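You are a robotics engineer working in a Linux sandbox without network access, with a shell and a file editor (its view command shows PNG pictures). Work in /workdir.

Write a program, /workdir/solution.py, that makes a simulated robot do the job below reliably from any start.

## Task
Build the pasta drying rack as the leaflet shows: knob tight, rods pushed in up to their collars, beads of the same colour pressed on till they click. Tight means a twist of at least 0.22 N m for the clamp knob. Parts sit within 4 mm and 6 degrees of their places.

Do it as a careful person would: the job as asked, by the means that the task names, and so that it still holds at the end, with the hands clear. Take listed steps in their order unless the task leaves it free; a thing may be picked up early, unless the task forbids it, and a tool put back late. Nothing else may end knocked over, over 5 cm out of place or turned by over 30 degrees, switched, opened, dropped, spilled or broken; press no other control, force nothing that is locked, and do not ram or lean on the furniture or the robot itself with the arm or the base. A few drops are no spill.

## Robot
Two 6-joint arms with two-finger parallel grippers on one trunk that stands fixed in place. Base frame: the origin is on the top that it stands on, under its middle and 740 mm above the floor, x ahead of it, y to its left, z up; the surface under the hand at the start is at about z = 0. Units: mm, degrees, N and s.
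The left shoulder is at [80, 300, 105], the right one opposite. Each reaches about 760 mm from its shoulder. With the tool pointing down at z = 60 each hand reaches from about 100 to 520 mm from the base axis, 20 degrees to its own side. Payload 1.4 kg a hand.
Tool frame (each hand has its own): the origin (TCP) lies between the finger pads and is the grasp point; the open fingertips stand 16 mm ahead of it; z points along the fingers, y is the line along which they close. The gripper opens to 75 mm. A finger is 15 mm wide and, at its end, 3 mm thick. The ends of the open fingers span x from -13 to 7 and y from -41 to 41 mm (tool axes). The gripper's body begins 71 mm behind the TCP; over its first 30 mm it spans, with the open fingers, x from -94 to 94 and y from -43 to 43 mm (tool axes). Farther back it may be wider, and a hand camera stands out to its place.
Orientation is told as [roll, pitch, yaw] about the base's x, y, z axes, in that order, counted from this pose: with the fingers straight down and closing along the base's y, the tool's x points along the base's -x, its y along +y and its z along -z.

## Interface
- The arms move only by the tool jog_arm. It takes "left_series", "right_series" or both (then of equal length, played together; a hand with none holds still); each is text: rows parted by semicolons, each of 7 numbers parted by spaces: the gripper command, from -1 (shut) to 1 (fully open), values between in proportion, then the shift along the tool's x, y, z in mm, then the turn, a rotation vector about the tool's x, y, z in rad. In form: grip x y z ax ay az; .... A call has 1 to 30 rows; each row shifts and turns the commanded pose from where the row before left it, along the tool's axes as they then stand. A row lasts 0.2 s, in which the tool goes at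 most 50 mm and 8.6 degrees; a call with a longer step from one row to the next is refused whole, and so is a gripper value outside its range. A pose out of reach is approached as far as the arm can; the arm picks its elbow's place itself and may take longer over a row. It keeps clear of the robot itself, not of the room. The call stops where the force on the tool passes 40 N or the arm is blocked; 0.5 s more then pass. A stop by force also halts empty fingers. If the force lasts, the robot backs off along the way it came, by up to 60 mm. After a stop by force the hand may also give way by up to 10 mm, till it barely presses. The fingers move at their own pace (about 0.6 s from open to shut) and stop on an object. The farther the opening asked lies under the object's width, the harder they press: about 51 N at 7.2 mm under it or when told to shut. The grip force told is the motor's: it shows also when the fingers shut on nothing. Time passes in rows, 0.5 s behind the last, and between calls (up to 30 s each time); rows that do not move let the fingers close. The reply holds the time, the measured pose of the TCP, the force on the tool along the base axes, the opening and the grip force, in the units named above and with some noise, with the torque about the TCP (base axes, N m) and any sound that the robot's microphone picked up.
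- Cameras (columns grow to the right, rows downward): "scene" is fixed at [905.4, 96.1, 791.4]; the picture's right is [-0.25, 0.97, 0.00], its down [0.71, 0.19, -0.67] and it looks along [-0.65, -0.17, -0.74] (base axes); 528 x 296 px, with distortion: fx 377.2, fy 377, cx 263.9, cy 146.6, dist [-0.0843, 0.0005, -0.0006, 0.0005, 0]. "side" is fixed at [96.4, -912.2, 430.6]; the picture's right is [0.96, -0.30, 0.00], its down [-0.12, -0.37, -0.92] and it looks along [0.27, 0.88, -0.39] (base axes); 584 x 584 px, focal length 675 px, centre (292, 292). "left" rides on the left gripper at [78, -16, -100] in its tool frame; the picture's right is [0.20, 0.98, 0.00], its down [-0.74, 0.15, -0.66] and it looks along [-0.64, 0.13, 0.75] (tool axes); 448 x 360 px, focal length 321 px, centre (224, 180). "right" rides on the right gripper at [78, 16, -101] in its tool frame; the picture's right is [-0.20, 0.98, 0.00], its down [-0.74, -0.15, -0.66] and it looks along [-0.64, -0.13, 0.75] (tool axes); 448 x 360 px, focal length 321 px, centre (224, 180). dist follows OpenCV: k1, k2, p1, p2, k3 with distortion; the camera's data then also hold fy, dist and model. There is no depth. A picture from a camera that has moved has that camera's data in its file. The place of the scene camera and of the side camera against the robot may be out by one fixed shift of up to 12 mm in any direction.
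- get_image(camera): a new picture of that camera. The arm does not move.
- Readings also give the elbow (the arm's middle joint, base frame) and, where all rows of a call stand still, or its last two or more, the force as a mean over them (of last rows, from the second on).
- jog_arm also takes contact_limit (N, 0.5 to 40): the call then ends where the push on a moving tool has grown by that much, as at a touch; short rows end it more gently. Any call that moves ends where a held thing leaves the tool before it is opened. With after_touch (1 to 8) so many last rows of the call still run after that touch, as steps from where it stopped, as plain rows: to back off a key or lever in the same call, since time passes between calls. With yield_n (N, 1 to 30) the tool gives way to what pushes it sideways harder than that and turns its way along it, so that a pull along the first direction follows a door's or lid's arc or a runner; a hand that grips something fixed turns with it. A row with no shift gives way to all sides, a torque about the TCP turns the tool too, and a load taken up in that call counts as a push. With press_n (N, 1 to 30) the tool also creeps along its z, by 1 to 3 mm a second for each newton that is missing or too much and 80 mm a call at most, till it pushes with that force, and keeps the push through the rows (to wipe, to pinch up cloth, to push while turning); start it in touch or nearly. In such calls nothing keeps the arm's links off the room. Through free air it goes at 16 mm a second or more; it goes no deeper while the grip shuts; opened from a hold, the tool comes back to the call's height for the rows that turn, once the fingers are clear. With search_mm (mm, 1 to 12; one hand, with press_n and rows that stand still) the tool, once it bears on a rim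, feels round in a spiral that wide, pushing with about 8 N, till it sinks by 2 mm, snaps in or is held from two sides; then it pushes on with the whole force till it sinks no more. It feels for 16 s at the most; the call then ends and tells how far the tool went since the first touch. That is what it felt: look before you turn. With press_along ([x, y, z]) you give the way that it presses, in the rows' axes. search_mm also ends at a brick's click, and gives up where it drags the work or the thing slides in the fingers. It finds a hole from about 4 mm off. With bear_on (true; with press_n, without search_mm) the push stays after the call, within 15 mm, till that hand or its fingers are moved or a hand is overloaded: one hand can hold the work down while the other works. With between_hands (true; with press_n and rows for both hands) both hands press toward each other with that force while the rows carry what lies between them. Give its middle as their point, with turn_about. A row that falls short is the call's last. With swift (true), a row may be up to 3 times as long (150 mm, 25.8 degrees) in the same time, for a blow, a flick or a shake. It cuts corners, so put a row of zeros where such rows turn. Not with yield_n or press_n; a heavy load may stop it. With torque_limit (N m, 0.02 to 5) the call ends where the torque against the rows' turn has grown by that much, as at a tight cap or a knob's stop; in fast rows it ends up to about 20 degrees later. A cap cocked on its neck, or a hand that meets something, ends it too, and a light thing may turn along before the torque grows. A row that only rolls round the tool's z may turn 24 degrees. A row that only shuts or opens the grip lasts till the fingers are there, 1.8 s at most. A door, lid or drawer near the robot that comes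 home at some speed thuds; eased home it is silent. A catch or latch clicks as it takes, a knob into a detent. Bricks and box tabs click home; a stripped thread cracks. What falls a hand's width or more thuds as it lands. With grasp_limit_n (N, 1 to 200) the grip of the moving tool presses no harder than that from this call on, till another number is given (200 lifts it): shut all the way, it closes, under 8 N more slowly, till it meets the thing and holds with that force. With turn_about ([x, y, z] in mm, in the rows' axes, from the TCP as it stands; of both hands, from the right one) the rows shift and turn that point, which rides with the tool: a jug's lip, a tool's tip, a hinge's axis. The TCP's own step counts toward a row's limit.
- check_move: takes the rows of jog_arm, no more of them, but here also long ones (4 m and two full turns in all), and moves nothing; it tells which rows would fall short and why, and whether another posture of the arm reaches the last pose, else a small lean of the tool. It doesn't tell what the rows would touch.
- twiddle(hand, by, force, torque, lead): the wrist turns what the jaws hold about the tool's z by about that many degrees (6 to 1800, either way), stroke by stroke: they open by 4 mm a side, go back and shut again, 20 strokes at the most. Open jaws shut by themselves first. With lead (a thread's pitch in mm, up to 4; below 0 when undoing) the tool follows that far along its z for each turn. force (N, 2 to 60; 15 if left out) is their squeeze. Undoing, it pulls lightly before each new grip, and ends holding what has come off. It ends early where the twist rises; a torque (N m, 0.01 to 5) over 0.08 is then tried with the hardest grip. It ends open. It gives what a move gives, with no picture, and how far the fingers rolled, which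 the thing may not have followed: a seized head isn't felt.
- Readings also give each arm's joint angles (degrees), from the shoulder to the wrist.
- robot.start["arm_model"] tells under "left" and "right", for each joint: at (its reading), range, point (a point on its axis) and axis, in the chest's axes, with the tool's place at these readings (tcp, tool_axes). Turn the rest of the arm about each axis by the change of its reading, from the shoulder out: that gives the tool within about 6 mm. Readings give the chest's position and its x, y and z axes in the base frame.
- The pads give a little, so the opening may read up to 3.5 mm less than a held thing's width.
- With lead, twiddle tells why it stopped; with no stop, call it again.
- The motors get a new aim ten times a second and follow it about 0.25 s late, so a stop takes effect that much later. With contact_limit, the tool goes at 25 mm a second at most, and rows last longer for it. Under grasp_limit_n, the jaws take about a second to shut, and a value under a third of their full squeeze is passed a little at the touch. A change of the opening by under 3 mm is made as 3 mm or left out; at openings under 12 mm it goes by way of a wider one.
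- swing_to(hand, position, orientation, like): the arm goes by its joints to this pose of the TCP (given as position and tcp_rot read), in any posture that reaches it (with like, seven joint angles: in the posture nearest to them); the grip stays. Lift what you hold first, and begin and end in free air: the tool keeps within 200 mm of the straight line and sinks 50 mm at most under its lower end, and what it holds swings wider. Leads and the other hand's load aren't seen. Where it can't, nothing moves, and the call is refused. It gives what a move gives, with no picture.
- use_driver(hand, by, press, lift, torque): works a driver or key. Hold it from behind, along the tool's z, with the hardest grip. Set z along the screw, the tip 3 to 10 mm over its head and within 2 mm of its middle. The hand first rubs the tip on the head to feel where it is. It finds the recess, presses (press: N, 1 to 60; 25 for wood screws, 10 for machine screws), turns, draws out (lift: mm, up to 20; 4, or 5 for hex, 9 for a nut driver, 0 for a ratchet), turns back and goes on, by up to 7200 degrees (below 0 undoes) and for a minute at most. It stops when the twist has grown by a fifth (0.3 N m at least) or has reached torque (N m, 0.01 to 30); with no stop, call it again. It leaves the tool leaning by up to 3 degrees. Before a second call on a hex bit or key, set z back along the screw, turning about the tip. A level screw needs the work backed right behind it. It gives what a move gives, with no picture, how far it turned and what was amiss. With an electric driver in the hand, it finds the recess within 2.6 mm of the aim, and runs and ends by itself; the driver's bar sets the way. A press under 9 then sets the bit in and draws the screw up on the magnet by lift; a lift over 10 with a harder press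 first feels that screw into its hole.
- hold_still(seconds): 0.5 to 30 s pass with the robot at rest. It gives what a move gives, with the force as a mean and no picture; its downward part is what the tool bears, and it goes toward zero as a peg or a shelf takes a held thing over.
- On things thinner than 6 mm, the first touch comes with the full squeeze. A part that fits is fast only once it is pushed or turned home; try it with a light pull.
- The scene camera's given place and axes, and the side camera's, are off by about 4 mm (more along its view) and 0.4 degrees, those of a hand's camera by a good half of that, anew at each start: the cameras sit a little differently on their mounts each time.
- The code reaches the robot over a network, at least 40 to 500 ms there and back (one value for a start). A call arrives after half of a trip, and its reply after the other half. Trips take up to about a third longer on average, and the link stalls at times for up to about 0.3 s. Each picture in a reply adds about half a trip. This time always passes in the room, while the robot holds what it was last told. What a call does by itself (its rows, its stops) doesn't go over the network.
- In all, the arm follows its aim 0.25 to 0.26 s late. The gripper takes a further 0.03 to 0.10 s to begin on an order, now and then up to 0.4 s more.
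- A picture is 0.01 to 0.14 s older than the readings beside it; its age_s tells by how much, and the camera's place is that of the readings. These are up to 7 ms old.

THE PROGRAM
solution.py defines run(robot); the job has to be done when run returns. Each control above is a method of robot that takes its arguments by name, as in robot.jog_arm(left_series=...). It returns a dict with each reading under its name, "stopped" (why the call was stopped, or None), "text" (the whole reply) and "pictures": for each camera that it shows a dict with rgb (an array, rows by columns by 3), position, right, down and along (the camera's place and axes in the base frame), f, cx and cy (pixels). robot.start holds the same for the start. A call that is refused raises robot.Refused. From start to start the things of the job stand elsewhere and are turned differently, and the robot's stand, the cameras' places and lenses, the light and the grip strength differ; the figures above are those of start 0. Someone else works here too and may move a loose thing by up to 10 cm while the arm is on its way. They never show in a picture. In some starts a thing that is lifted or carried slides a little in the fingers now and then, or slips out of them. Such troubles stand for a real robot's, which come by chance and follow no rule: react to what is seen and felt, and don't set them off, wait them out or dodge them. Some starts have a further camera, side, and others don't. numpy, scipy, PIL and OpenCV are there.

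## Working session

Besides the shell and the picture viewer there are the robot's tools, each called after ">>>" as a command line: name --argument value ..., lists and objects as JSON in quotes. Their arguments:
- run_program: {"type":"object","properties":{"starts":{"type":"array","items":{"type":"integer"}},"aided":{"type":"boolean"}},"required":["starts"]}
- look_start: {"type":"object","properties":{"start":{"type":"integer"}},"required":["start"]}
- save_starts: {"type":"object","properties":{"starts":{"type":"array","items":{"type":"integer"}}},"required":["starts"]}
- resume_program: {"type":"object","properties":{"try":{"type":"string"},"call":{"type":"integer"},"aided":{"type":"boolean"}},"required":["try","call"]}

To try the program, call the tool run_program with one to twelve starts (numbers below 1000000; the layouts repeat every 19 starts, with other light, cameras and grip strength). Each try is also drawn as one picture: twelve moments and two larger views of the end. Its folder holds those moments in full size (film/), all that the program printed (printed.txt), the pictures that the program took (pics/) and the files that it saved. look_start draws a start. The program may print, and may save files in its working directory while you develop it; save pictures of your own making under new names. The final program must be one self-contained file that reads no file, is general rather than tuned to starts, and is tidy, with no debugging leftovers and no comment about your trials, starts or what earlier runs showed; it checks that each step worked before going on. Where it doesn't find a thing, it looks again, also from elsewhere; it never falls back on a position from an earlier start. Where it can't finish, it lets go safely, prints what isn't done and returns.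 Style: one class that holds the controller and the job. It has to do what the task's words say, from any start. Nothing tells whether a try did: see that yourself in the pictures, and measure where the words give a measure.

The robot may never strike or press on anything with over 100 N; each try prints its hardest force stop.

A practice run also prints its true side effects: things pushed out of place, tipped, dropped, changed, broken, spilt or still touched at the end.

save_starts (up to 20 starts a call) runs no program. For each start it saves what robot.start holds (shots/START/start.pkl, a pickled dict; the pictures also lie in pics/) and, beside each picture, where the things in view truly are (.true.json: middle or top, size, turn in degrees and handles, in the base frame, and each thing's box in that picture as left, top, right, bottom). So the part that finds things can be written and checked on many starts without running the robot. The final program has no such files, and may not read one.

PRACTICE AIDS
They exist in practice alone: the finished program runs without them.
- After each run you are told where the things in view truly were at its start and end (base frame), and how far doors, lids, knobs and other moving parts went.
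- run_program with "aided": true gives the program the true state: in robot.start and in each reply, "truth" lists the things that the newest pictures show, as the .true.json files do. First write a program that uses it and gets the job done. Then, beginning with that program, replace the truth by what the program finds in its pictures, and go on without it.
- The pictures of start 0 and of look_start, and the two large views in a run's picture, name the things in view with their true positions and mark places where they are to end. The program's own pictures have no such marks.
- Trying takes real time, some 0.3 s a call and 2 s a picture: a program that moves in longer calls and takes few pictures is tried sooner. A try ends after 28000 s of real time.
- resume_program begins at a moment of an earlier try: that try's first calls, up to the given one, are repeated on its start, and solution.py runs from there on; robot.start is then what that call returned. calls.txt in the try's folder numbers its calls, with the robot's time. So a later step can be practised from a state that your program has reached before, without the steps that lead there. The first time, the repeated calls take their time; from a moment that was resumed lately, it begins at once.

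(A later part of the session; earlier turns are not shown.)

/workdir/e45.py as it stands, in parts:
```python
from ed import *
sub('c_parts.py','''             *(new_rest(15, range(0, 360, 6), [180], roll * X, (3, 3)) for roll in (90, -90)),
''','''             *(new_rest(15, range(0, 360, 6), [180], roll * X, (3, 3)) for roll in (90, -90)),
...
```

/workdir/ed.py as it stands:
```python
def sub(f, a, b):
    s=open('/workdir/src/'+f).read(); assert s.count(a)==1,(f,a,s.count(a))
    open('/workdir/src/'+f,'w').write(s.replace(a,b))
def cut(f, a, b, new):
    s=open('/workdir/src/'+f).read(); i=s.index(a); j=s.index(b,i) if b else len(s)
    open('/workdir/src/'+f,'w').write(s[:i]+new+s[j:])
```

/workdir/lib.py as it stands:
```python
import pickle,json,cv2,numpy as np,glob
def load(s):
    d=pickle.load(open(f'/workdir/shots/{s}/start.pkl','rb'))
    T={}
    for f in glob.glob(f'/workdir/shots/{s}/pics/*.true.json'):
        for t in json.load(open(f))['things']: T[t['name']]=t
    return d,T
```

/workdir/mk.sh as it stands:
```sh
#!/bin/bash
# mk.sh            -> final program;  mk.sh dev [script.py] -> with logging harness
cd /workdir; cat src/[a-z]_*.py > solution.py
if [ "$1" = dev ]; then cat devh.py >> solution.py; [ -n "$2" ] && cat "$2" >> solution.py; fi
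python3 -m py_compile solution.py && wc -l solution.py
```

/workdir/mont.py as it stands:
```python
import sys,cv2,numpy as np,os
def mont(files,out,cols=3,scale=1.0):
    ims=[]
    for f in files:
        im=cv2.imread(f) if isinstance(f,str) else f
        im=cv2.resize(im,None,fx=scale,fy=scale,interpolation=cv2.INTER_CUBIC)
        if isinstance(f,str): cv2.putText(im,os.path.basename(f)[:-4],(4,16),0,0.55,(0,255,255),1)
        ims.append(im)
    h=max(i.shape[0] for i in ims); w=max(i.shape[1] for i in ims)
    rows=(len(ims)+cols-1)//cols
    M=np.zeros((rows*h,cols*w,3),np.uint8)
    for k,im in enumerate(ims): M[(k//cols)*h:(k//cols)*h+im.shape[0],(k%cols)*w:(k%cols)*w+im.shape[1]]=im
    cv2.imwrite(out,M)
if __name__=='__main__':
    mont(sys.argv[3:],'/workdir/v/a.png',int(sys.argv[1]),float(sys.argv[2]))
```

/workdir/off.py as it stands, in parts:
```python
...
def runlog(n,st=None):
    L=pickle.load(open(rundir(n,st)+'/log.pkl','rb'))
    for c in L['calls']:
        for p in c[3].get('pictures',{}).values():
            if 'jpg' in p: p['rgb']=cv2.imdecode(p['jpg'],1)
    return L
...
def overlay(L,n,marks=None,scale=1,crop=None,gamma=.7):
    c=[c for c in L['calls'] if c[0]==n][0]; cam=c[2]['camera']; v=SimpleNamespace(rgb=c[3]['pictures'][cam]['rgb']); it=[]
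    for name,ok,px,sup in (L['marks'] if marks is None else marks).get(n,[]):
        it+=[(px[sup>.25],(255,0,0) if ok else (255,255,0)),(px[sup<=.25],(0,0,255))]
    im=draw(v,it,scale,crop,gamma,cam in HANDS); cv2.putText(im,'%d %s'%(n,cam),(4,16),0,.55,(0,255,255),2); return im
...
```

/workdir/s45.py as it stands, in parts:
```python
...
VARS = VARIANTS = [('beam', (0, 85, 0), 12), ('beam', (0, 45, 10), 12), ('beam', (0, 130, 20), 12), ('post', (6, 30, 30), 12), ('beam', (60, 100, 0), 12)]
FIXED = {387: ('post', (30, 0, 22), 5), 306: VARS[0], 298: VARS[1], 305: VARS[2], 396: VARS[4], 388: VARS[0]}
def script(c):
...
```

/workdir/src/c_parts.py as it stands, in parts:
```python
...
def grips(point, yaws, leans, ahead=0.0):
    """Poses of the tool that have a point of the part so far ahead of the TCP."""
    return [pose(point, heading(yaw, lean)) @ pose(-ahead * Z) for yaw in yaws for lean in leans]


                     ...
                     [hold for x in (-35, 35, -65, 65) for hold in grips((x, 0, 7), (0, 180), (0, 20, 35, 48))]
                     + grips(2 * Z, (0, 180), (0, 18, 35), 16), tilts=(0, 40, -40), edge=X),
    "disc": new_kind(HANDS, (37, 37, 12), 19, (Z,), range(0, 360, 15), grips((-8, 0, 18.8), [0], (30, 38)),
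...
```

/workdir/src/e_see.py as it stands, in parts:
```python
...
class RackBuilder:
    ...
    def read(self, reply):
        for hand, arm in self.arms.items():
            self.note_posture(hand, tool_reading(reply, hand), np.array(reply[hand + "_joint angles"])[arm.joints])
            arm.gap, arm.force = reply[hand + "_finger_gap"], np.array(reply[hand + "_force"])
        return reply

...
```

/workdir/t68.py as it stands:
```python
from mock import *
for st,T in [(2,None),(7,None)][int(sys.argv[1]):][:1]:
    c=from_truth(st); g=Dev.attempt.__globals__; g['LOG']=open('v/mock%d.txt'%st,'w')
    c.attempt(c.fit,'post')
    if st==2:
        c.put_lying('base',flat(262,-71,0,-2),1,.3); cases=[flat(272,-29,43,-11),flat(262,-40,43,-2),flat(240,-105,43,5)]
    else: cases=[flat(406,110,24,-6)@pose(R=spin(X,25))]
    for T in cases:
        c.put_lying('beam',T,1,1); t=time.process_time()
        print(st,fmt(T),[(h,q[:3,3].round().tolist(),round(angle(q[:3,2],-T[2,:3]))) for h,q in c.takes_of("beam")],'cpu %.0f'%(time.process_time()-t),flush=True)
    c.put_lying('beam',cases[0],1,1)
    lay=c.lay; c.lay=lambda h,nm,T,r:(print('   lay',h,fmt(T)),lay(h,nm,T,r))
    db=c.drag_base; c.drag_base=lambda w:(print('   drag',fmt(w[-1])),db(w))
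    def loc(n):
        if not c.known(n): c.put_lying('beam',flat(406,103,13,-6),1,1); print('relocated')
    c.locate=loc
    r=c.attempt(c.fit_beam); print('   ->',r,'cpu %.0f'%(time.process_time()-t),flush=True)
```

```bash
cd /workdir && python3 - <<'EOF'
from ed import *
sub('c_parts.py','''+ grips(2 * Z, (0, 180), (0, 18, 35), 16), tilts''','''+ grips(4.5 * Z, (0, 180), (0, 18), 16), tilts''')
EOF
timeout 150 python3 t68.py 1; cat > s46.py <<'EOF'
exec(open('/dev/null').read()) if False else None
EOF
rm s46.py; python3 - <<'EOF'
s=open('/workdir/s45.py').read()
s=s.replace("388: VARS[0]}","388: ('beam', (20, 110, 10), 12), 397: ('beam', (-20, 75, 0), 12), 304: ('beam', (10, 60, 0), 12)}")
open('/workdir/s45.py','w').write(s)
EOF
./mk.sh dev s45.py
```

```text
7 [406. 110.  24.] y-6.0 t25.0 [] cpu 1
   drag [361.3 -15.8   0. ] y-6.0 t0.0
relocated
   lay left [210. 195.  13.] y-90.0 t0.0
   -> True cpu 6
2510 solution.py
```

>>> run_program --starts '[2,7,11,3,13]' --aided true

```text
start 2: the program ran to its end; ended at 319 s after 146 calls; force stops 0; side effects: none; picture: runs/046_start2/film.png
truly, at the start (base frame, mm): pasta rack base middle [220.0, -96.0, 15.0], turned -91.0 degrees; pasta rack post middle [406.0, 244.0, 95.0], turned -91.0 degrees; pasta rack beam middle [322.0, 81.0, 29.0], turned -91.0 degrees; clamp disc middle [351.0, 245.0, 22.0], turned -91.0 degrees; red drying rod middle [297.0, -368.0, 29.0], turned 8.0 degrees; yellow drying rod middle [347.0, -361.0, 29.0], turned 8.0 degrees; green drying rod middle [396.0, -354.0, 29.0], turned 8.0 degrees; blue drying rod middle [248.0, -375.0, 29.0], turned 8.0 degrees; clamp knob middle [346.0, 151.0, 31.0], turned -2.0 degrees; red end bead middle [239.0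, 173.0, 26.0], turned 158.0 degrees; yellow end bead middle [294.0, 171.0, 26.0], turned 158.0 degrees; green end bead middle [241.0, 248.0, 26.0], turned 158.0 degrees; blue end bead middle [296.0, 246.0, 26.0], turned 158.0 degrees; pasta rack parts holder middle [324.0, 161.0, 9.0], turned -91.0 degrees; rod holder middle [321.0, -365.0, 15.0], turned -82.0 degrees; pasta drying rack leaflet middle [561.0, -96.0, 133.0], turned -90.0 degrees
truly, at the end (base frame, mm): pasta rack base middle [268.0, -68.0, 15.0], turned -92.0 degrees; pasta rack post middle [268.0, -68.0, 99.0], turned -92.0 degrees; pasta rack beam middle [268.0, -68.0, 151.0], turned -91.0 degrees; clamp disc middle [351.0, 245.0, 22.0], turned -91.0 degrees; red drying rod middle [297.0, -368.0, 29.0], turned 8.0 degrees; yellow drying rod middle [347.0, -361.0, 29.0], turned 8.0 degrees; green drying rod middle [396.0, -354.0, 29.0], turned 8.0 degrees; blue drying rod middle [248.0, -375.0, 29.0], turned 8.0 degrees; clamp knob middle [346.0, 151.0, 31.0], turned -2.0 degrees; red end bead middle [239.0, 173.0, 26.0], turned 158.0 degrees; yellow end bead middle [294.0, 171.0, 26.0], turned 158.0 degrees; green end bead middle [241.0, 248.0, 26.0], turned 158.0 degrees; blue end bead middle [296.0, 246.0, 26.0], turned 158.0 degrees; rod holder middle [321.0, -365.0, 15.0], turned -82.0 degrees; pasta rack parts holder middle [324.0, 161.0, 9.0], turned -91.0 degrees; pasta drying rack leaflet middle [561.0, -96.0, 133.0], turned -90.0 degrees
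post True
staged 298 beam (0, 45, 10) 12 hand left
Trouble: the beam slipped out of the fingers
beam True
calls 146 pics 50 cpu 149

start 7: the program ran to its end; ended at 569 s after 160 calls; force stops 0; side effects: none; picture: runs/046_start7/film.png
truly, at the start (base frame, mm): pasta rack base middle [365.0, 19.0, 15.0], turned -96.0 degrees; pasta rack post middle [460.0, 330.0, 95.0], turned -89.0 degrees; pasta rack beam middle [384.0, 164.0, 29.0], turned -89.0 degrees; clamp disc middle [405.0, 329.0, 22.0], turned -89.0 degrees; red drying rod middle [373.0, -308.0, 29.0], turned -1.0 degrees; yellow drying rod middle [423.0, -308.0, 29.0], turned -1.0 degrees; green drying rod middle [473.0, -309.0, 29.0], turned -1.0 degrees; blue drying rod middle [323.0, -307.0, 29.0], turned -1.0 degrees; clamp knob middle [449.0, 236.0, 31.0], turned 77.0 degrees; red end bead middle [297.0, 252.0, 26.0], turned 161.0 degrees; yellow end bead middle [352.0, 253.0, 26.0], turned 161.0 degrees; green end bead middle [295.0, 327.0, 26.0], turned 161.0 degrees; blue end bead middle [350.0, 328.0, 26.0], turned 161.0 degrees; rod holder middle [398.0, -308.0, 15.0], turned -91.0 degrees; pasta rack parts holder middle [382.0, 244.0, 9.0], turned -89.0 degrees; pasta drying rack leaflet middle [615.0, 10.0, 133.0], turned -90.0 degrees
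truly, at the end (base frame, mm): pasta rack base middle [363.0, -1.0, 15.0], turned -96.0 degrees; pasta rack post middle [363.0, -1.0, 99.0], turned -96.0 degrees; pasta rack beam middle [210.0, 195.0, 13.0], turned 0.0 degrees; clamp disc middle [405.0, 329.0, 22.0], turned -89.0 degrees; red drying rod middle [373.0, -308.0, 29.0], turned -1.0 degrees; yellow drying rod middle [423.0, -308.0, 29.0], turned -1.0 degrees; green drying rod middle [473.0, -309.0, 29.0], turned -1.0 degrees; blue drying rod middle [323.0, -307.0, 29.0], turned -1.0 degrees; clamp knob middle [449.0, 236.0, 31.0], turned 77.0 degrees; red end bead middle [297.0, 252.0, 26.0], turned 161.0 degrees; yellow end bead middle [352.0, 253.0, 26.0], turned 161.0 degrees; green end bead middle [295.0, 327.0, 26.0], turned 161.0 degrees; blue end bead middle [350.0, 328.0, 26.0], turned 161.0 degrees; pasta rack parts holder middle [382.0, 244.0, 9.0], turned -89.0 degrees; pasta drying rack leaflet middle [616.0, 10.0, 133.0], turned -90.0 degrees
post True
staged 396 beam (60, 100, 0) 12 hand left
Trouble: the beam slipped out of the fingers
Trouble: the beam is not where it was
Trouble: the beam is not where it was
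Trouble: the beam is not where it was
Trouble: the beam is not where it was
Trouble: the beam is not where it was
Trouble: the beam is nowhere to be seen
Trouble: the beam is nowhere to be seen
Trouble: the beam is nowhere to be seen
Trouble: the beam is nowhere to be seen
beam False
calls 160 pics 52 cpu 465

start 11: the program ran to its end; ended at 424 s after 104 calls; force stops 0; side effects: none; picture: runs/046_start11/film.png
truly, at the start (base frame, mm): pasta rack base middle [370.0, -91.0, 15.0], turned -85.0 degrees; pasta rack post middle [452.0, 232.0, 95.0], turned -91.0 degrees; pasta rack beam middle [371.0, 67.0, 29.0], turned -90.0 degrees; clamp disc middle [397.0, 232.0, 22.0], turned -90.0 degrees; red drying rod middle [369.0, -388.0, 29.0], turned -3.0 degrees; yellow drying rod middle [419.0, -390.0, 29.0], turned -3.0 degrees; green drying rod middle [469.0, -392.0, 29.0], turned -3.0 degrees; blue drying rod middle [319.0, -385.0, 29.0], turned -3.0 degrees; clamp knob middle [389.0, 142.0, 31.0], turned 39.0 degrees; red end bead middle [286.0, 158.0, 26.0], turned 159.0 degrees; yellow end bead middle [341.0, 158.0, 26.0], turned 159.0 degrees; green end bead middle [287.0, 233.0, 26.0], turned 159.0 degrees; blue end bead middle [342.0, 233.0, 26.0], turned 159.0 degrees; pasta rack parts holder middle [371.0, 147.0, 9.0], turned -90.0 degrees; rod holder middle [393.0, -389.0, 15.0], turned -93.0 degrees; pasta drying rack leaflet middle [615.0, -90.0, 133.0], turned -90.0 degrees
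truly, at the end (base frame, mm): pasta rack base middle [370.0, -91.0, 15.0], turned -85.0 degrees; pasta rack post middle [370.0, -91.0, 99.0], turned -85.0 degrees; pasta rack beam middle [393.0, 9.0, 21.0], turned 93.0 degrees; clamp disc middle [397.0, 232.0, 22.0], turned -90.0 degrees; red drying rod middle [369.0, -388.0, 29.0], turned -3.0 degrees; yellow drying rod middle [419.0, -390.0, 29.0], turned -3.0 degrees; green drying rod middle [469.0, -392.0, 29.0], turned -3.0 degrees; blue drying rod middle [319.0, -385.0, 29.0], turned -3.0 degrees; clamp knob middle [389.0, 142.0, 31.0], turned 39.0 degrees; red end bead middle [286.0, 158.0, 26.0], turned 159.0 degrees; yellow end bead middle [341.0, 158.0, 26.0], turned 159.0 degrees; green end bead middle [287.0, 233.0, 26.0], turned 159.0 degrees; blue end bead middle [342.0, 233.0, 26.0], turned 159.0 degrees; pasta drying rack leaflet middle [615.0, -90.0, 133.0], turned -90.0 degrees; rod holder middle [393.0, -389.0, 15.0], turned -93.0 degrees; pasta rack parts holder middle [371.0, 147.0, 9.0], turned -90.0 degrees
post True
staged 388 beam (20, 110, 10) 12 hand right
Trouble: the beam slipped out of the fingers
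Trouble: the beam is nowhere to be seen
Trouble: the beam is nowhere to be seen
Trouble: the beam is nowhere to be seen
Trouble: the beam is nowhere to be seen
Trouble: the beam is nowhere to be seen
Trouble: the beam is nowhere to be seen
Trouble: the beam is nowhere to be seen
Trouble: the beam is nowhere to be seen
Trouble: the beam is nowhere to be seen
beam False
calls 104 pics 35 cpu 423

start 3: the program ran to its end; ended at 507 s after 122 calls; force stops 0; side effects: none; picture: runs/046_start3/film.png
truly, at the start (base frame, mm): pasta rack base middle [222.0, 3.0, 15.0], turned -91.0 degrees; pasta rack post middle [325.0, 330.0, 95.0], turned -90.0 degrees; pasta rack beam middle [245.0, 165.0, 29.0], turned -90.0 degrees; clamp disc middle [270.0, 330.0, 22.0], turned -90.0 degrees; red drying rod middle [228.0, -234.0, 29.0], turned 0.0 degrees; yellow drying rod middle [278.0, -234.0, 29.0], turned 0.0 degrees; green drying rod middle [328.0, -234.0, 29.0], turned 0.0 degrees; blue drying rod middle [178.0, -234.0, 29.0], turned 0.0 degrees; clamp knob middle [259.0, 269.0, 31.0], turned -164.0 degrees; red end bead middle [160.0, 255.0, 26.0], turned 160.0 degrees; yellow end bead middle [215.0, 255.0, 26.0], turned 160.0 degrees; green end bead middle [160.0, 330.0, 26.0], turned 160.0 degrees; blue end bead middle [215.0, 330.0, 26.0], turned 160.0 degrees; pasta rack parts holder middle [245.0, 245.0, 9.0], turned -90.0 degrees; rod holder middle [252.0, -234.0, 15.0], turned -90.0 degrees; pasta drying rack leaflet middle [465.0, 10.0, 133.0], turned -90.0 degrees
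truly, at the end (base frame, mm): pasta rack base middle [226.0, 2.0, 15.0], turned -87.0 degrees; pasta rack post middle [226.0, 1.0, 99.0], turned -87.0 degrees; pasta rack beam middle [219.0, 101.0, 13.0], turned -85.0 degrees; clamp disc middle [270.0, 330.0, 22.0], turned -90.0 degrees; red drying rod middle [228.0, -234.0, 29.0], turned 0.0 degrees; yellow drying rod middle [278.0, -234.0, 29.0], turned 0.0 degrees; green drying rod middle [328.0, -234.0, 29.0], turned 0.0 degrees; blue drying rod middle [178.0, -234.0, 29.0], turned 0.0 degrees; clamp knob middle [259.0, 269.0, 31.0], turned -164.0 degrees; red end bead middle [160.0, 255.0, 26.0], turned 160.0 degrees; yellow end bead middle [215.0, 255.0, 26.0], turned 160.0 degrees; green end bead middle [160.0, 330.0, 26.0], turned 160.0 degrees; blue end bead middle [215.0, 330.0, 26.0], turned 160.0 degrees; pasta rack parts holder middle [245.0, 245.0, 9.0], turned -90.0 degrees; rod holder middle [252.0, -234.0, 15.0], turned -90.0 degrees; pasta drying rack leaflet middle [465.0, 10.0, 133.0], turned -90.0 degrees
post True
staged 397 beam (-20, 75, 0) 12 hand right
Trouble: the beam slipped out of the fingers
Trouble: no hand can move the beam
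Trouble: no hand can move the beam
Trouble: no hand can move the beam
Trouble: no hand can move the beam
Trouble: no hand can move the beam
Trouble: no hand can move the beam
Trouble: no hand can move the beam
Trouble: the beam is nowhere to be seen
Trouble: the beam is nowhere to be seen
beam False
calls 122 pics 42 cpu 521

start 13: the program ran to its end; ended at 250 s after 114 calls; force stops 0; side effects: none; picture: runs/046_start13/film.png
truly, at the start (base frame, mm): pasta rack base middle [305.0, -79.0, 15.0], turned -90.0 degrees; pasta rack post middle [418.0, 250.0, 95.0], turned -88.0 degrees; pasta rack beam middle [266.0, 73.0, 29.0], turned -99.0 degrees; clamp disc middle [417.0, 85.0, 22.0], turned 97.0 degrees; red drying rod middle [308.0, -393.0, 29.0], turned -9.0 degrees; yellow drying rod middle [357.0, -401.0, 29.0], turned -9.0 degrees; green drying rod middle [407.0, -409.0, 29.0], turned -9.0 degrees; blue drying rod middle [259.0, -385.0, 29.0], turned -9.0 degrees; clamp knob middle [423.0, 159.0, 31.0], turned -71.0 degrees; red end bead middle [255.0, 170.0, 26.0], turned 162.0 degrees; yellow end bead middle [310.0, 171.0, 26.0], turned 162.0 degrees; green end bead middle [253.0, 245.0, 26.0], turned 162.0 degrees; blue end bead middle [308.0, 246.0, 26.0], turned 162.0 degrees; rod holder middle [332.0, -397.0, 15.0], turned -99.0 degrees; pasta rack parts holder middle [340.0, 162.0, 9.0], turned -88.0 degrees; pasta drying rack leaflet middle [565.0, -90.0, 133.0], turned -90.0 degrees
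truly, at the end (base frame, mm): pasta rack base middle [305.0, -79.0, 15.0], turned -90.0 degrees; pasta rack post middle [305.0, -79.0, 99.0], turned -91.0 degrees; pasta rack beam middle [304.0, -78.0, 151.0], turned -92.0 degrees; clamp disc middle [417.0, 85.0, 22.0], turned 97.0 degrees; red drying rod middle [308.0, -393.0, 29.0], turned -9.0 degrees; yellow drying rod middle [357.0, -401.0, 29.0], turned -9.0 degrees; green drying rod middle [407.0, -409.0, 29.0], turned -9.0 degrees; blue drying rod middle [259.0, -385.0, 29.0], turned -9.0 degrees; clamp knob middle [423.0, 159.0, 31.0], turned -71.0 degrees; red end bead middle [255.0, 170.0, 26.0], turned 162.0 degrees; yellow end bead middle [310.0, 171.0, 26.0], turned 162.0 degrees; green end bead middle [253.0, 245.0, 26.0], turned 162.0 degrees; blue end bead middle [308.0, 246.0, 26.0], turned 162.0 degrees; pasta rack parts holder middle [340.0, 162.0, 9.0], turned -88.0 degrees; pasta drying rack leaflet middle [565.0, -90.0, 133.0], turned -90.0 degrees; rod holder middle [332.0, -397.0, 15.0], turned -99.0 degrees
post True
staged 304 beam (10, 60, 0) 12 hand right
Trouble: the beam slipped out of the fingers
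beam True
calls 114 pics 42 cpu 124
```

```bash
cd /workdir; for s in 7 11 3; do echo == $s; grep -n -E "find beam|TRUTH.*beam|LAY|LAID|FAIL|beam  " runs/046_start$s/log.txt | sed -n '/slipped/,$p' | head -44 | cut -c1-200; done; for s in 7 11 3; do ls runs/046_start$s/pics/*.png | tail -22 | xargs -n1 basename | tr '\n' ' '; echo; done
```

```text
== 7
166:!!! FAIL the beam slipped out of the fingers
168:      TRUTH beam [412 108  23] y-97 t23 e[  9  14 191] | red bead [297 252  26] y162 t90 e[0 0 0] | yellow bead [352 253  26] y162 t90 e[0 0 0] | green bead [295 327  26] y162 t90 e[0 0 0] | blue 
173:    beam         True m0.88 n397 d[-0.   0.1  0.3] [-2.4  2.9 -1.3] -> [412.3 109.3  23.3] y-5.4 t22.8
174:   find beam True 112.7s [(0.8, [415, 110, 23], 0, 25), (0.8, [415, 110, 23], -6, 25), (0.8, [412, 109, 23], -5, 25), (0.8, [412, 109, 23], -5, 25)]
177:    beam         True m0.88 n397 d[-0.2  0.1  0.2] [-2.4  3.2 -0.7] -> [412.1 109.3  23.2] y-5.4 t22.8
178:    beam         True m0.90 n317 d[ 0.2 -0.4  0.8] [ 0.  -0.1  0.1] -> [412.1 109.   23.4] y-5.4 t22.8
179:   find beam True 23.0s [(0.83, [412, 109, 23], -5, 25), (0.83, [412, 109, 23], -5, 25), (0.83, [412, 109, 23], -5, 25), (0.83, [412, 109, 23], -5, 25)]
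202:    beam         True m0.82 n319 d[-1.5  0.3  0.4] [-0.1  0.4 -0.6] -> [410.8 102.9  13. ] y-0.6 t0.0
203:   find beam True 88.2s [(0.73, [409, 103, 23], -1, 25), (0.73, [409, 103, 23], -1, 25), (0.73, [406, 102, 23], 0, 25), (0.73, [406, 97, 23], -6, 25)]
206:    beam         True m0.85 n367 d[0.6 1.7 0.7] [ 0.1  0.2 -1.7] -> [411.1 102.3  13. ] y-0.6 t0.0
207:    beam         True m0.82 n319 d[-1.   0.6  0.1] [-0.1  0.4 -0.1] -> [410.8 102.5  13. ] y-0.6 t0.0
208:   find beam True 19.2s [(0.76, [411, 103, 13], 6, 0), (0.76, [411, 103, 13], 0, 0), (0.76, [411, 103, 13], 0, 0), (0.76, [411, 103, 13], -6, 0)]
209:   LAY ANEW beam
213:    beam         True m0.92 n206 d[-0.8  0.2  0.2] [ 0.1  0.2 -0.1] -> [410.5 102.7  13. ] y-0.6 t0.1
216:    beam         True m0.89 n218 d[-0.  -0.   0.2] [0.1 0.2 0. ] -> [410.6 102.7  13.1] y-0.6 t0.1
221:    beam         True m0.81 n147 d[-0.1  0.1  0.1] [ 0.1  0.2 -0.3] -> [410.  102.2  37. ] y-0.2 t0.8
224:    beam         True m0.85 n147 d[ 0.1  0.1 -0.3] [ 0.1 -0.2 -0. ] -> [209.  196.4  42. ] y89.6 t0.5
231:    beam         True m0.93 n208 d[-0.9  0.3  0.8] [ 0.1 -0.2 -0. ] -> [209.8 194.5  13.1] y90.0 t0.0
232:   LAID beam [209.8 194.5  13.1] y90.0 t0.0 cpu 2
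238:    beam         False m0.29 n160 d[-0.  -2.8 -1.1] [0.  0.4 0.2] -> [209.8 194.5  13.1] y90.0 t0.0
239:!!! FAIL the beam is not where it was
241:      TRUTH base [363  -1  15] y-96 t0 e[1 1 2] | post [363  -1  99] y-96 t0 e[ 1  1 -1] | beam [210 195  13] y0 t0 e[0 0 0] | red bead [297 252  26] y161 t90 e[0 0 0] | yellow bead [352 253  26] 
247:    beam         True m0.86 n409 d[-0.   0.1  0.8] [-0.1 -0.1  0. ] -> [210.  195.1  13.1] y90.0 t0.0
248:   find beam True 68.3s [(0.79, [216, 195, 13], 84, 0), (0.79, [210, 195, 23], 90, 25), (0.79, [210, 195, 23], 90, 25), (0.79, [210, 195, 23], 90, 25)]
251:    beam         True m0.86 n409 d[-0.6  0.9  0.6] [-0.2 -0.1 -6.2] -> [209.4 194.6  13.1] y89.8 t0.0
252:    beam         True m0.88 n383 d[-0.1 -0.9  0.8] [-0.2  0.   0.3] -> [209.8 194.9  13.2] y90.1 t0.0
253:   find beam True 10.8s [(0.81, [210, 195, 18], 90, 0), (0.81, [210, 195, 13], 96, 0), (0.81, [210, 195, 13], 90, 0), (0.81, [210, 195, 13], 90, 0)]
259:    beam         False m0.36 n159 d[ 1.9 -3.4  8.3] [-0.3 -0.  -0.2] -> [209.8 194.9  13.2] y90.1 t0.0
260:!!! FAIL the beam is not where it was
268:    beam         True m0.89 n400 d[-0.   0.1  0.8] [-0.3 -0.1 -0. ] -> [209.9 195.2  13.1] y90.0 t0.0
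269:   find beam True 66.8s [(0.82, [210, 195, 23], 90, 25), (0.82, [210, 195, 23], 90, 25), (0.82, [210, 195, 23], 90, 25), (0.82, [210, 195, 23], 90, 25)]
272:    beam         True m0.88 n409 d[-0.3  0.3  0.8] [-0.3 -0.  -0.2] -> [209.7 195.1  13.1] y89.8 t0.0
273:    beam         True m0.88 n399 d[-0.2  0.   0.6] [-0.3  0.   0.2] -> [209.7 195.1  13.1] y89.9 t0.0
274:   find beam True 11.5s [(0.82, [210, 195, 23], 90, 25), (0.82, [210, 195, 23], 90, 25), (0.82, [210, 195, 23], 90, 25), (0.82, [210, 195, 23], 84, 25)]
280:    beam         False m0.26 n162 d[-0.5 -3.4 -1.9] [0.1 0.6 0.1] -> [209.7 195.1  13.1] y89.9 t0.0
281:!!! FAIL the beam is not where it was
289:    beam         True m0.87 n409 d[-0.   0.1  0.7] [-0.2 -0.   0. ] -> [209.9 195.3  13.1] y90.0 t0.0
290:   find beam True 62.6s [(0.8, [210, 195, 23], 90, 25), (0.8, [210, 195, 23], 90, 25), (0.8, [210, 195, 23], 90, 25), (0.8, [210, 195, 23], 90, 25)]
293:    beam         True m0.87 n409 d[-1.1  6.3  0.7] [-0.2 -0.1  5.8] -> [209.7 195.   13. ] y89.8 t0.0
294:    beam         True m0.87 n332 d[ 0.  -0.1  1. ] [-0.3  0.3  0.2] -> [209.9 195.3  13.2] y90.0 t0.0
295:   find beam True 7.8s [(0.82, [210, 195, 18], 90, 0), (0.82, [210, 195, 18], 84, 0), (0.82, [209, 195, 18], 90, 0), (0.82, [209, 195, 18], 90, 0)]
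301:    beam         False m0.28 n171 d[ 0.1 -2.9 -0.6] [ 0.1  0.5 -0. ] -> [209.9 195.3  13.2] y90.0 t0.0
302:!!! FAIL the beam is not where it was
310:    beam         True m0.88 n410 d[-0.2  0.1  0.7] [-0.1 -0.  -5.9] -> [210.2 195.3  13.1] y90.1 t0.0
== 11
173:!!! FAIL the beam slipped out of the fingers
175:      TRUTH beam [393   9  21] y93 t146 e[ -3  10 202] | red bead [286 158  26] y159 t90 e[ 1 -2  0] | yellow bead [341 158  26] y159 t90 e[ 1 -2  0] | green bead [287 233  26] y159 t90 e[ 0 -2  0
181:   find beam False 111.1s [(0.34, [396, 7, 15], 0, 90), (0.34, [394, 6, 15], 1, 90), (0.34, [394, 6, 15], 1, 90), (0.34, [394, 4, 15], 2, 90)]
186:   find beam False 76.6s [(0.33, [510, 18, 23], -174, 65), (0.33, [509, 15, 23], -177, 65), (0.3, [451, 10, 23], -179, 65), (0.3, [450, 6, 23], 180, 65)]
189:   find beam False 88.9s [(0.41, [394, 11, 23], -176, 65), (0.41, [394, 11, 23], -176, 65), (0.4, [395, 11, 23], -179, 65), (0.39, [393, 21, 23], -171, 65)]
193:    beam         True m0.66 n117 d[-1.  -4.8 -1.6] [14.5 -1.9 -1. ] -> [391.8  20.6  22. ] y4.9 t67.3
194:   find beam True 70.6s [(0.48, [392, 20, 23], 4, 65), (0.44, [391, 19, 23], 2, 65), (0.44, [391, 19, 23], 2, 65), (0.41, [390, 18, 23], 0, 65)]
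197:   find beam False 10.5s [(0.32, [420, 3, 15], 3, 90), (0.32, [420, 3, 15], 3, 90), (0.3, [418, 7, 15], 5, 90), (0.3, [418, 7, 15], 5, 90)]
200:    beam         True m0.76 n209 d[ 0.7 -1.6 -1.5] [ 7.5 -0.5  0.3] -> [392.6   8.5  21.3] y2.1 t32.4
201:   find beam True 66.9s [(0.72, [392, 13, 23], 4, 25), (0.72, [392, 13, 23], 4, 25), (0.72, [392, 9, 23], 2, 25), (0.5, [396, 18, 23], 6, 25)]
204:   find beam False 14.3s [(0.36, [398, 2, 15], 2, 90), (0.36, [398, 2, 15], 2, 90), (0.35, [396, 0, 15], 1, 90), (0.33, [399, 2, 15], 0, 90)]
208:   find beam False 64.9s [(0.27, [540, -84, 23], 90, 25), (0.27, [536, -81, 23], 91, 25), (0.17, [462, -168, 45], 174, 90), (0.16, [464, -170, 45], 174, 90)]
209:!!! FAIL the beam is nowhere to be seen
214:!!! FAIL the beam is nowhere to be seen
219:!!! FAIL the beam is nowhere to be seen
224:!!! FAIL the beam is nowhere to be seen
229:!!! FAIL the beam is nowhere to be seen
234:!!! FAIL the beam is nowhere to be seen
239:!!! FAIL the beam is nowhere to be seen
244:!!! FAIL the beam is nowhere to be seen
249:!!! FAIL the beam is nowhere to be seen
== 3
189:!!! FAIL the beam slipped out of the fingers
191:      TRUTH base [226   2  15] y-87 t0 e[1 0 1] | post [226   1  99] y-87 t0 e[ 1  1 -1] | beam [219 101  13] y-85 t0 e[ -4 -38 199]
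197:    beam         True m0.78 n369 d[-0.2  0.2  0.5] [-0.3  0.5 -0.2] -> [217.9 100.9  13. ] y5.2 t0.0
198:   find beam True 131.7s [(0.57, [217, 101, 18], 5, 0), (0.57, [217, 101, 18], 5, 0), (0.57, [217, 101, 18], 5, 0), (0.57, [215, 105, 18], 6, 0)]
201:    beam         True m0.78 n377 d[-5.9 -0.6  1. ] [-0.4  0.3 -1.2] -> [218.5  99.7  13. ] y4.9 t0.0
202:    beam         True m0.84 n339 d[0.7 0.8 0.9] [-0.3  0.4  0.1] -> [219.4 100.4  13.1] y5.0 t0.1
203:   find beam True 18.7s [(0.66, [218, 101, 18], 6, 0), (0.66, [218, 101, 18], 6, 0), (0.66, [218, 101, 18], 0, 0), (0.66, [218, 100, 23], 4, 25)]
204:   LAY ANEW beam
205:!!! FAIL no hand can move the beam
210:   LAY ANEW beam
211:!!! FAIL no hand can move the beam
218:    beam         True m0.86 n373 d[-0.2  0.9  0.7] [-0.5  0.2  5.1] -> [219.3 100.9  13.1] y5.1 t0.0
219:   find beam True 93.1s [(0.79, [219, 112, 32], 0, 10), (0.79, [219, 112, 23], 6, 25), (0.79, [219, 106, 23], 6, 25), (0.79, [219, 106, 18], 6, 0)]
222:    beam         True m0.86 n376 d[ 0.  -0.1  0.9] [-0.5  0.2  5.1] -> [219.4 100.8  13.1] y5.1 t0.0
223:    beam         True m0.84 n360 d[-0.4 -0.2  1.1] [-0.4  0.4 -0.1] -> [219.6 100.5  13.2] y5.1 t0.1
224:   find beam True 11.9s [(0.8, [219, 101, 18], 6, 0), (0.8, [219, 101, 18], 6, 0), (0.8, [219, 101, 18], 5, 0), (0.8, [219, 101, 18], 5, 0)]
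225:   LAY ANEW beam
226:!!! FAIL no hand can move the beam
233:    beam         True m0.86 n320 d[-0.2  0.6  0.9] [-0.1  0.3 -0.9] -> [220.  101.1  13. ] y5.1 t0.0
234:   find beam True 68.8s [(0.73, [220, 101, 18], 6, 0), (0.73, [220, 101, 18], 6, 0), (0.73, [220, 101, 18], 6, 0), (0.73, [219, 101, 18], 5, 0)]
237:    beam         True m0.89 n326 d[-1.3  0.3  0.7] [ 0.2  0.3 -7. ] -> [218.9 101.3  13.1] y5.0 t0.0
238:    beam         True m0.86 n320 d[1.1 0.3 0.7] [-0.   0.4  0.3] -> [219.4 102.2  13.1] y5.2 t0.1
239:   find beam True 14.0s [(0.79, [220, 101, 18], 6, 0), (0.79, [219, 102, 18], 5, 0), (0.79, [218, 101, 18], 5, 0), (0.79, [218, 101, 18], 5, 0)]
240:   LAY ANEW beam
241:!!! FAIL no hand can move the beam
248:    beam         True m0.84 n387 d[ 0.1 -0.   0.3] [-0.4  0.4 -0.2] -> [218.5 101.6  13. ] y5.2 t0.0
249:   find beam True 69.5s [(0.77, [219, 102, 23], 6, 25), (0.77, [219, 102, 23], 6, 25), (0.77, [219, 102, 23], 6, 25), (0.77, [219, 102, 18], 6, 0)]
252:    beam         True m0.84 n391 d[-0.   2.7  0.7] [-0.5  0.3  1.5] -> [218.8 101.8  13.1] y5.1 t0.0
253:    beam         True m0.80 n325 d[-0.5  0.2  0.3] [-0.4  0.4 -0.1] -> [218.7 101.9  13.1] y5.1 t0.1
254:   find beam True 14.9s [(0.73, [219, 102, 18], 5, 0), (0.73, [219, 102, 18], 5, 0), (0.73, [219, 102, 18], 5, 0), (0.73, [218, 114, 23], 6, 25)]
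255:   LAY ANEW beam
256:!!! FAIL no hand can move the beam
263:    beam         True m0.80 n344 d[-0.3  0.2  0.8] [-0.3  0.3 -0.2] -> [219.1 101.8  13.1] y5.1 t0.0
264:   find beam True 63.1s [(0.64, [219, 102, 18], 6, 0), (0.64, [219, 102, 18], 6, 0), (0.64, [219, 102, 18], 6, 0), (0.64, [219, 102, 18], 6, 0)]
267:    beam         True m0.80 n345 d[-1.  -0.2  0.5] [-0.3  0.4 -1.2] -> [218.5 101.5  13. ] y4.9 t0.0
268:    beam         True m0.85 n311 d[0.3 0.1 0.4] [0.  0.3 0.1] -> [218.9 101.6  13.1] y4.9 t0.1
269:   find beam True 11.3s [(0.72, [218, 102, 18], 5, 0), (0.72, [218, 102, 18], 5, 0), (0.72, [213, 102, 23], 6, 25), (0.72, [213, 102, 18], 6, 0)]
270:   LAY ANEW beam
271:!!! FAIL no hand can move the beam
278:    beam         True m0.83 n349 d[-0.  -0.   0.1] [-0.5  0.1 -0.1] -> [219.3 101.9  13. ] y5.2 t0.0
279:   find beam True 59.1s [(0.75, [219, 108, 18], 6, 0), (0.75, [219, 102, 18], 6, 0), (0.75, [219, 102, 18], 6, 0), (0.75, [219, 102, 18], 6, 0)]
282:    beam         True m0.86 n361 d[-0.7  0.3  1. ] [-0.4  0.4 -0.2] -> [219.6 101.8  13.1] y5.2 t0.0
283:    beam         True m0.83 n350 d[-0.5 -0.2  0.3] [-0.5  0.1 -0. ] -> [219.3 101.8  13.1] y5.2 t0.1
284:   find beam True 11.7s [(0.78, [219, 102, 18], 6, 0), (0.78, [218, 102, 23], 5, 25), (0.78, [218, 102, 23], 5, 25), (0.78, [218, 102, 18], 5, 0)]
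100_left.png 110_left.png 112_left.png 115_left.png 119_left.png 121_left.png 125_left.png 128_left.png 134_left.png 139_right.png 143_left.png 146_left.png 150_right.png 155_left.png 158_left.png 162_right.png 167_left.png 170_left.png 174_right.png 179_left.png 182_left.png 186_right.png 
037_left.png 039_left.png 044_left.png 047_left.png 053_left.png 057_right.png 058_left.png 062_right.png 063_left.png 067_right.png 068_left.png 077_right.png 079_right.png 086_right.png 098_left.png 102_right.png 105_right.png 109_left.png 112_left.png 114_left.png 117_left.png 120_right.png 
060_right.png 061_left.png 064_right.png 065_left.png 074_right.png 077_right.png 086_right.png 091_right.png 093_right.png 099_right.png 112_left.png 115_left.png 120_left.png 123_left.png 127_left.png 130_left.png 134_left.png 137_left.png 140_left.png 143_left.png 146_left.png 149_left.png 
```

```bash
cd /workdir && cat > t69.py <<'EOF'
from off import *
L=runlog(46,7)
ns=[int(l.split()[0][1:]) for l in open('runs/046_start7/log.txt') if 'PIC right' in l][-5:-2]
L2=runlog(46,11); n2=[int(l.split()[0][1:]) for l in open('runs/046_start11/log.txt') if 'PIC' in l][-8:-5]
ims=[overlay(L,n) for n in ns]+[overlay(L2,n) for n in n2]
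cv2.imwrite('v/a.png',np.vstack([np.hstack(ims[:3]),np.hstack(ims[3:])]))
EOF
python3 t69.py; sed -n 232,240p runs/046_start7/log.txt | cut -c1-200
```

```text
   LAID beam [209.8 194.5  13.1] y90.0 t0.0 cpu 2
#113 t307 l 12r  d[-173.8  296.4  125.7] at[ 35.1 492.  206.4] dq[-0.3  0.2 -0.2  0.   0.  -0.4] F[ 0.7 -1.1 -0.9] M[0.03, 0.01, 0.07] g49.0 
#114 t308 r 1r  d[ 0.  -0.1  0. ] at[ 246.8 -332.1  207.5] dq[ 0.   0.2 -0.1 -0.1  0.1  0.2] F[-0.1  0.4 -0.1] M[0.01, 0.05, 0.04] g50.0 
#115 t313 r 17r  d[ -35.3  489.  -149.5] at[211.5 156.9  57.9] dq[ 0.2  0.6 -0.6 -0.1 -0.1 -0.4] F[1.1 1.6 1.8] M[-0.08, 0.02, -0.03] g50.0 
#116 t313 PIC right
    tray         False m0.29 n104 d[-1.5 -0.2 -3. ] [-0.2  0.1 -0.2] -> [381.8 244.5  -0.3] y1.4 t0.1
    beam         False m0.29 n160 d[-0.  -2.8 -1.1] [0.  0.4 0.2] -> [209.8 194.5  13.1] y90.0 t0.0
!!! FAIL the beam is not where it was
=== RECOVER
```

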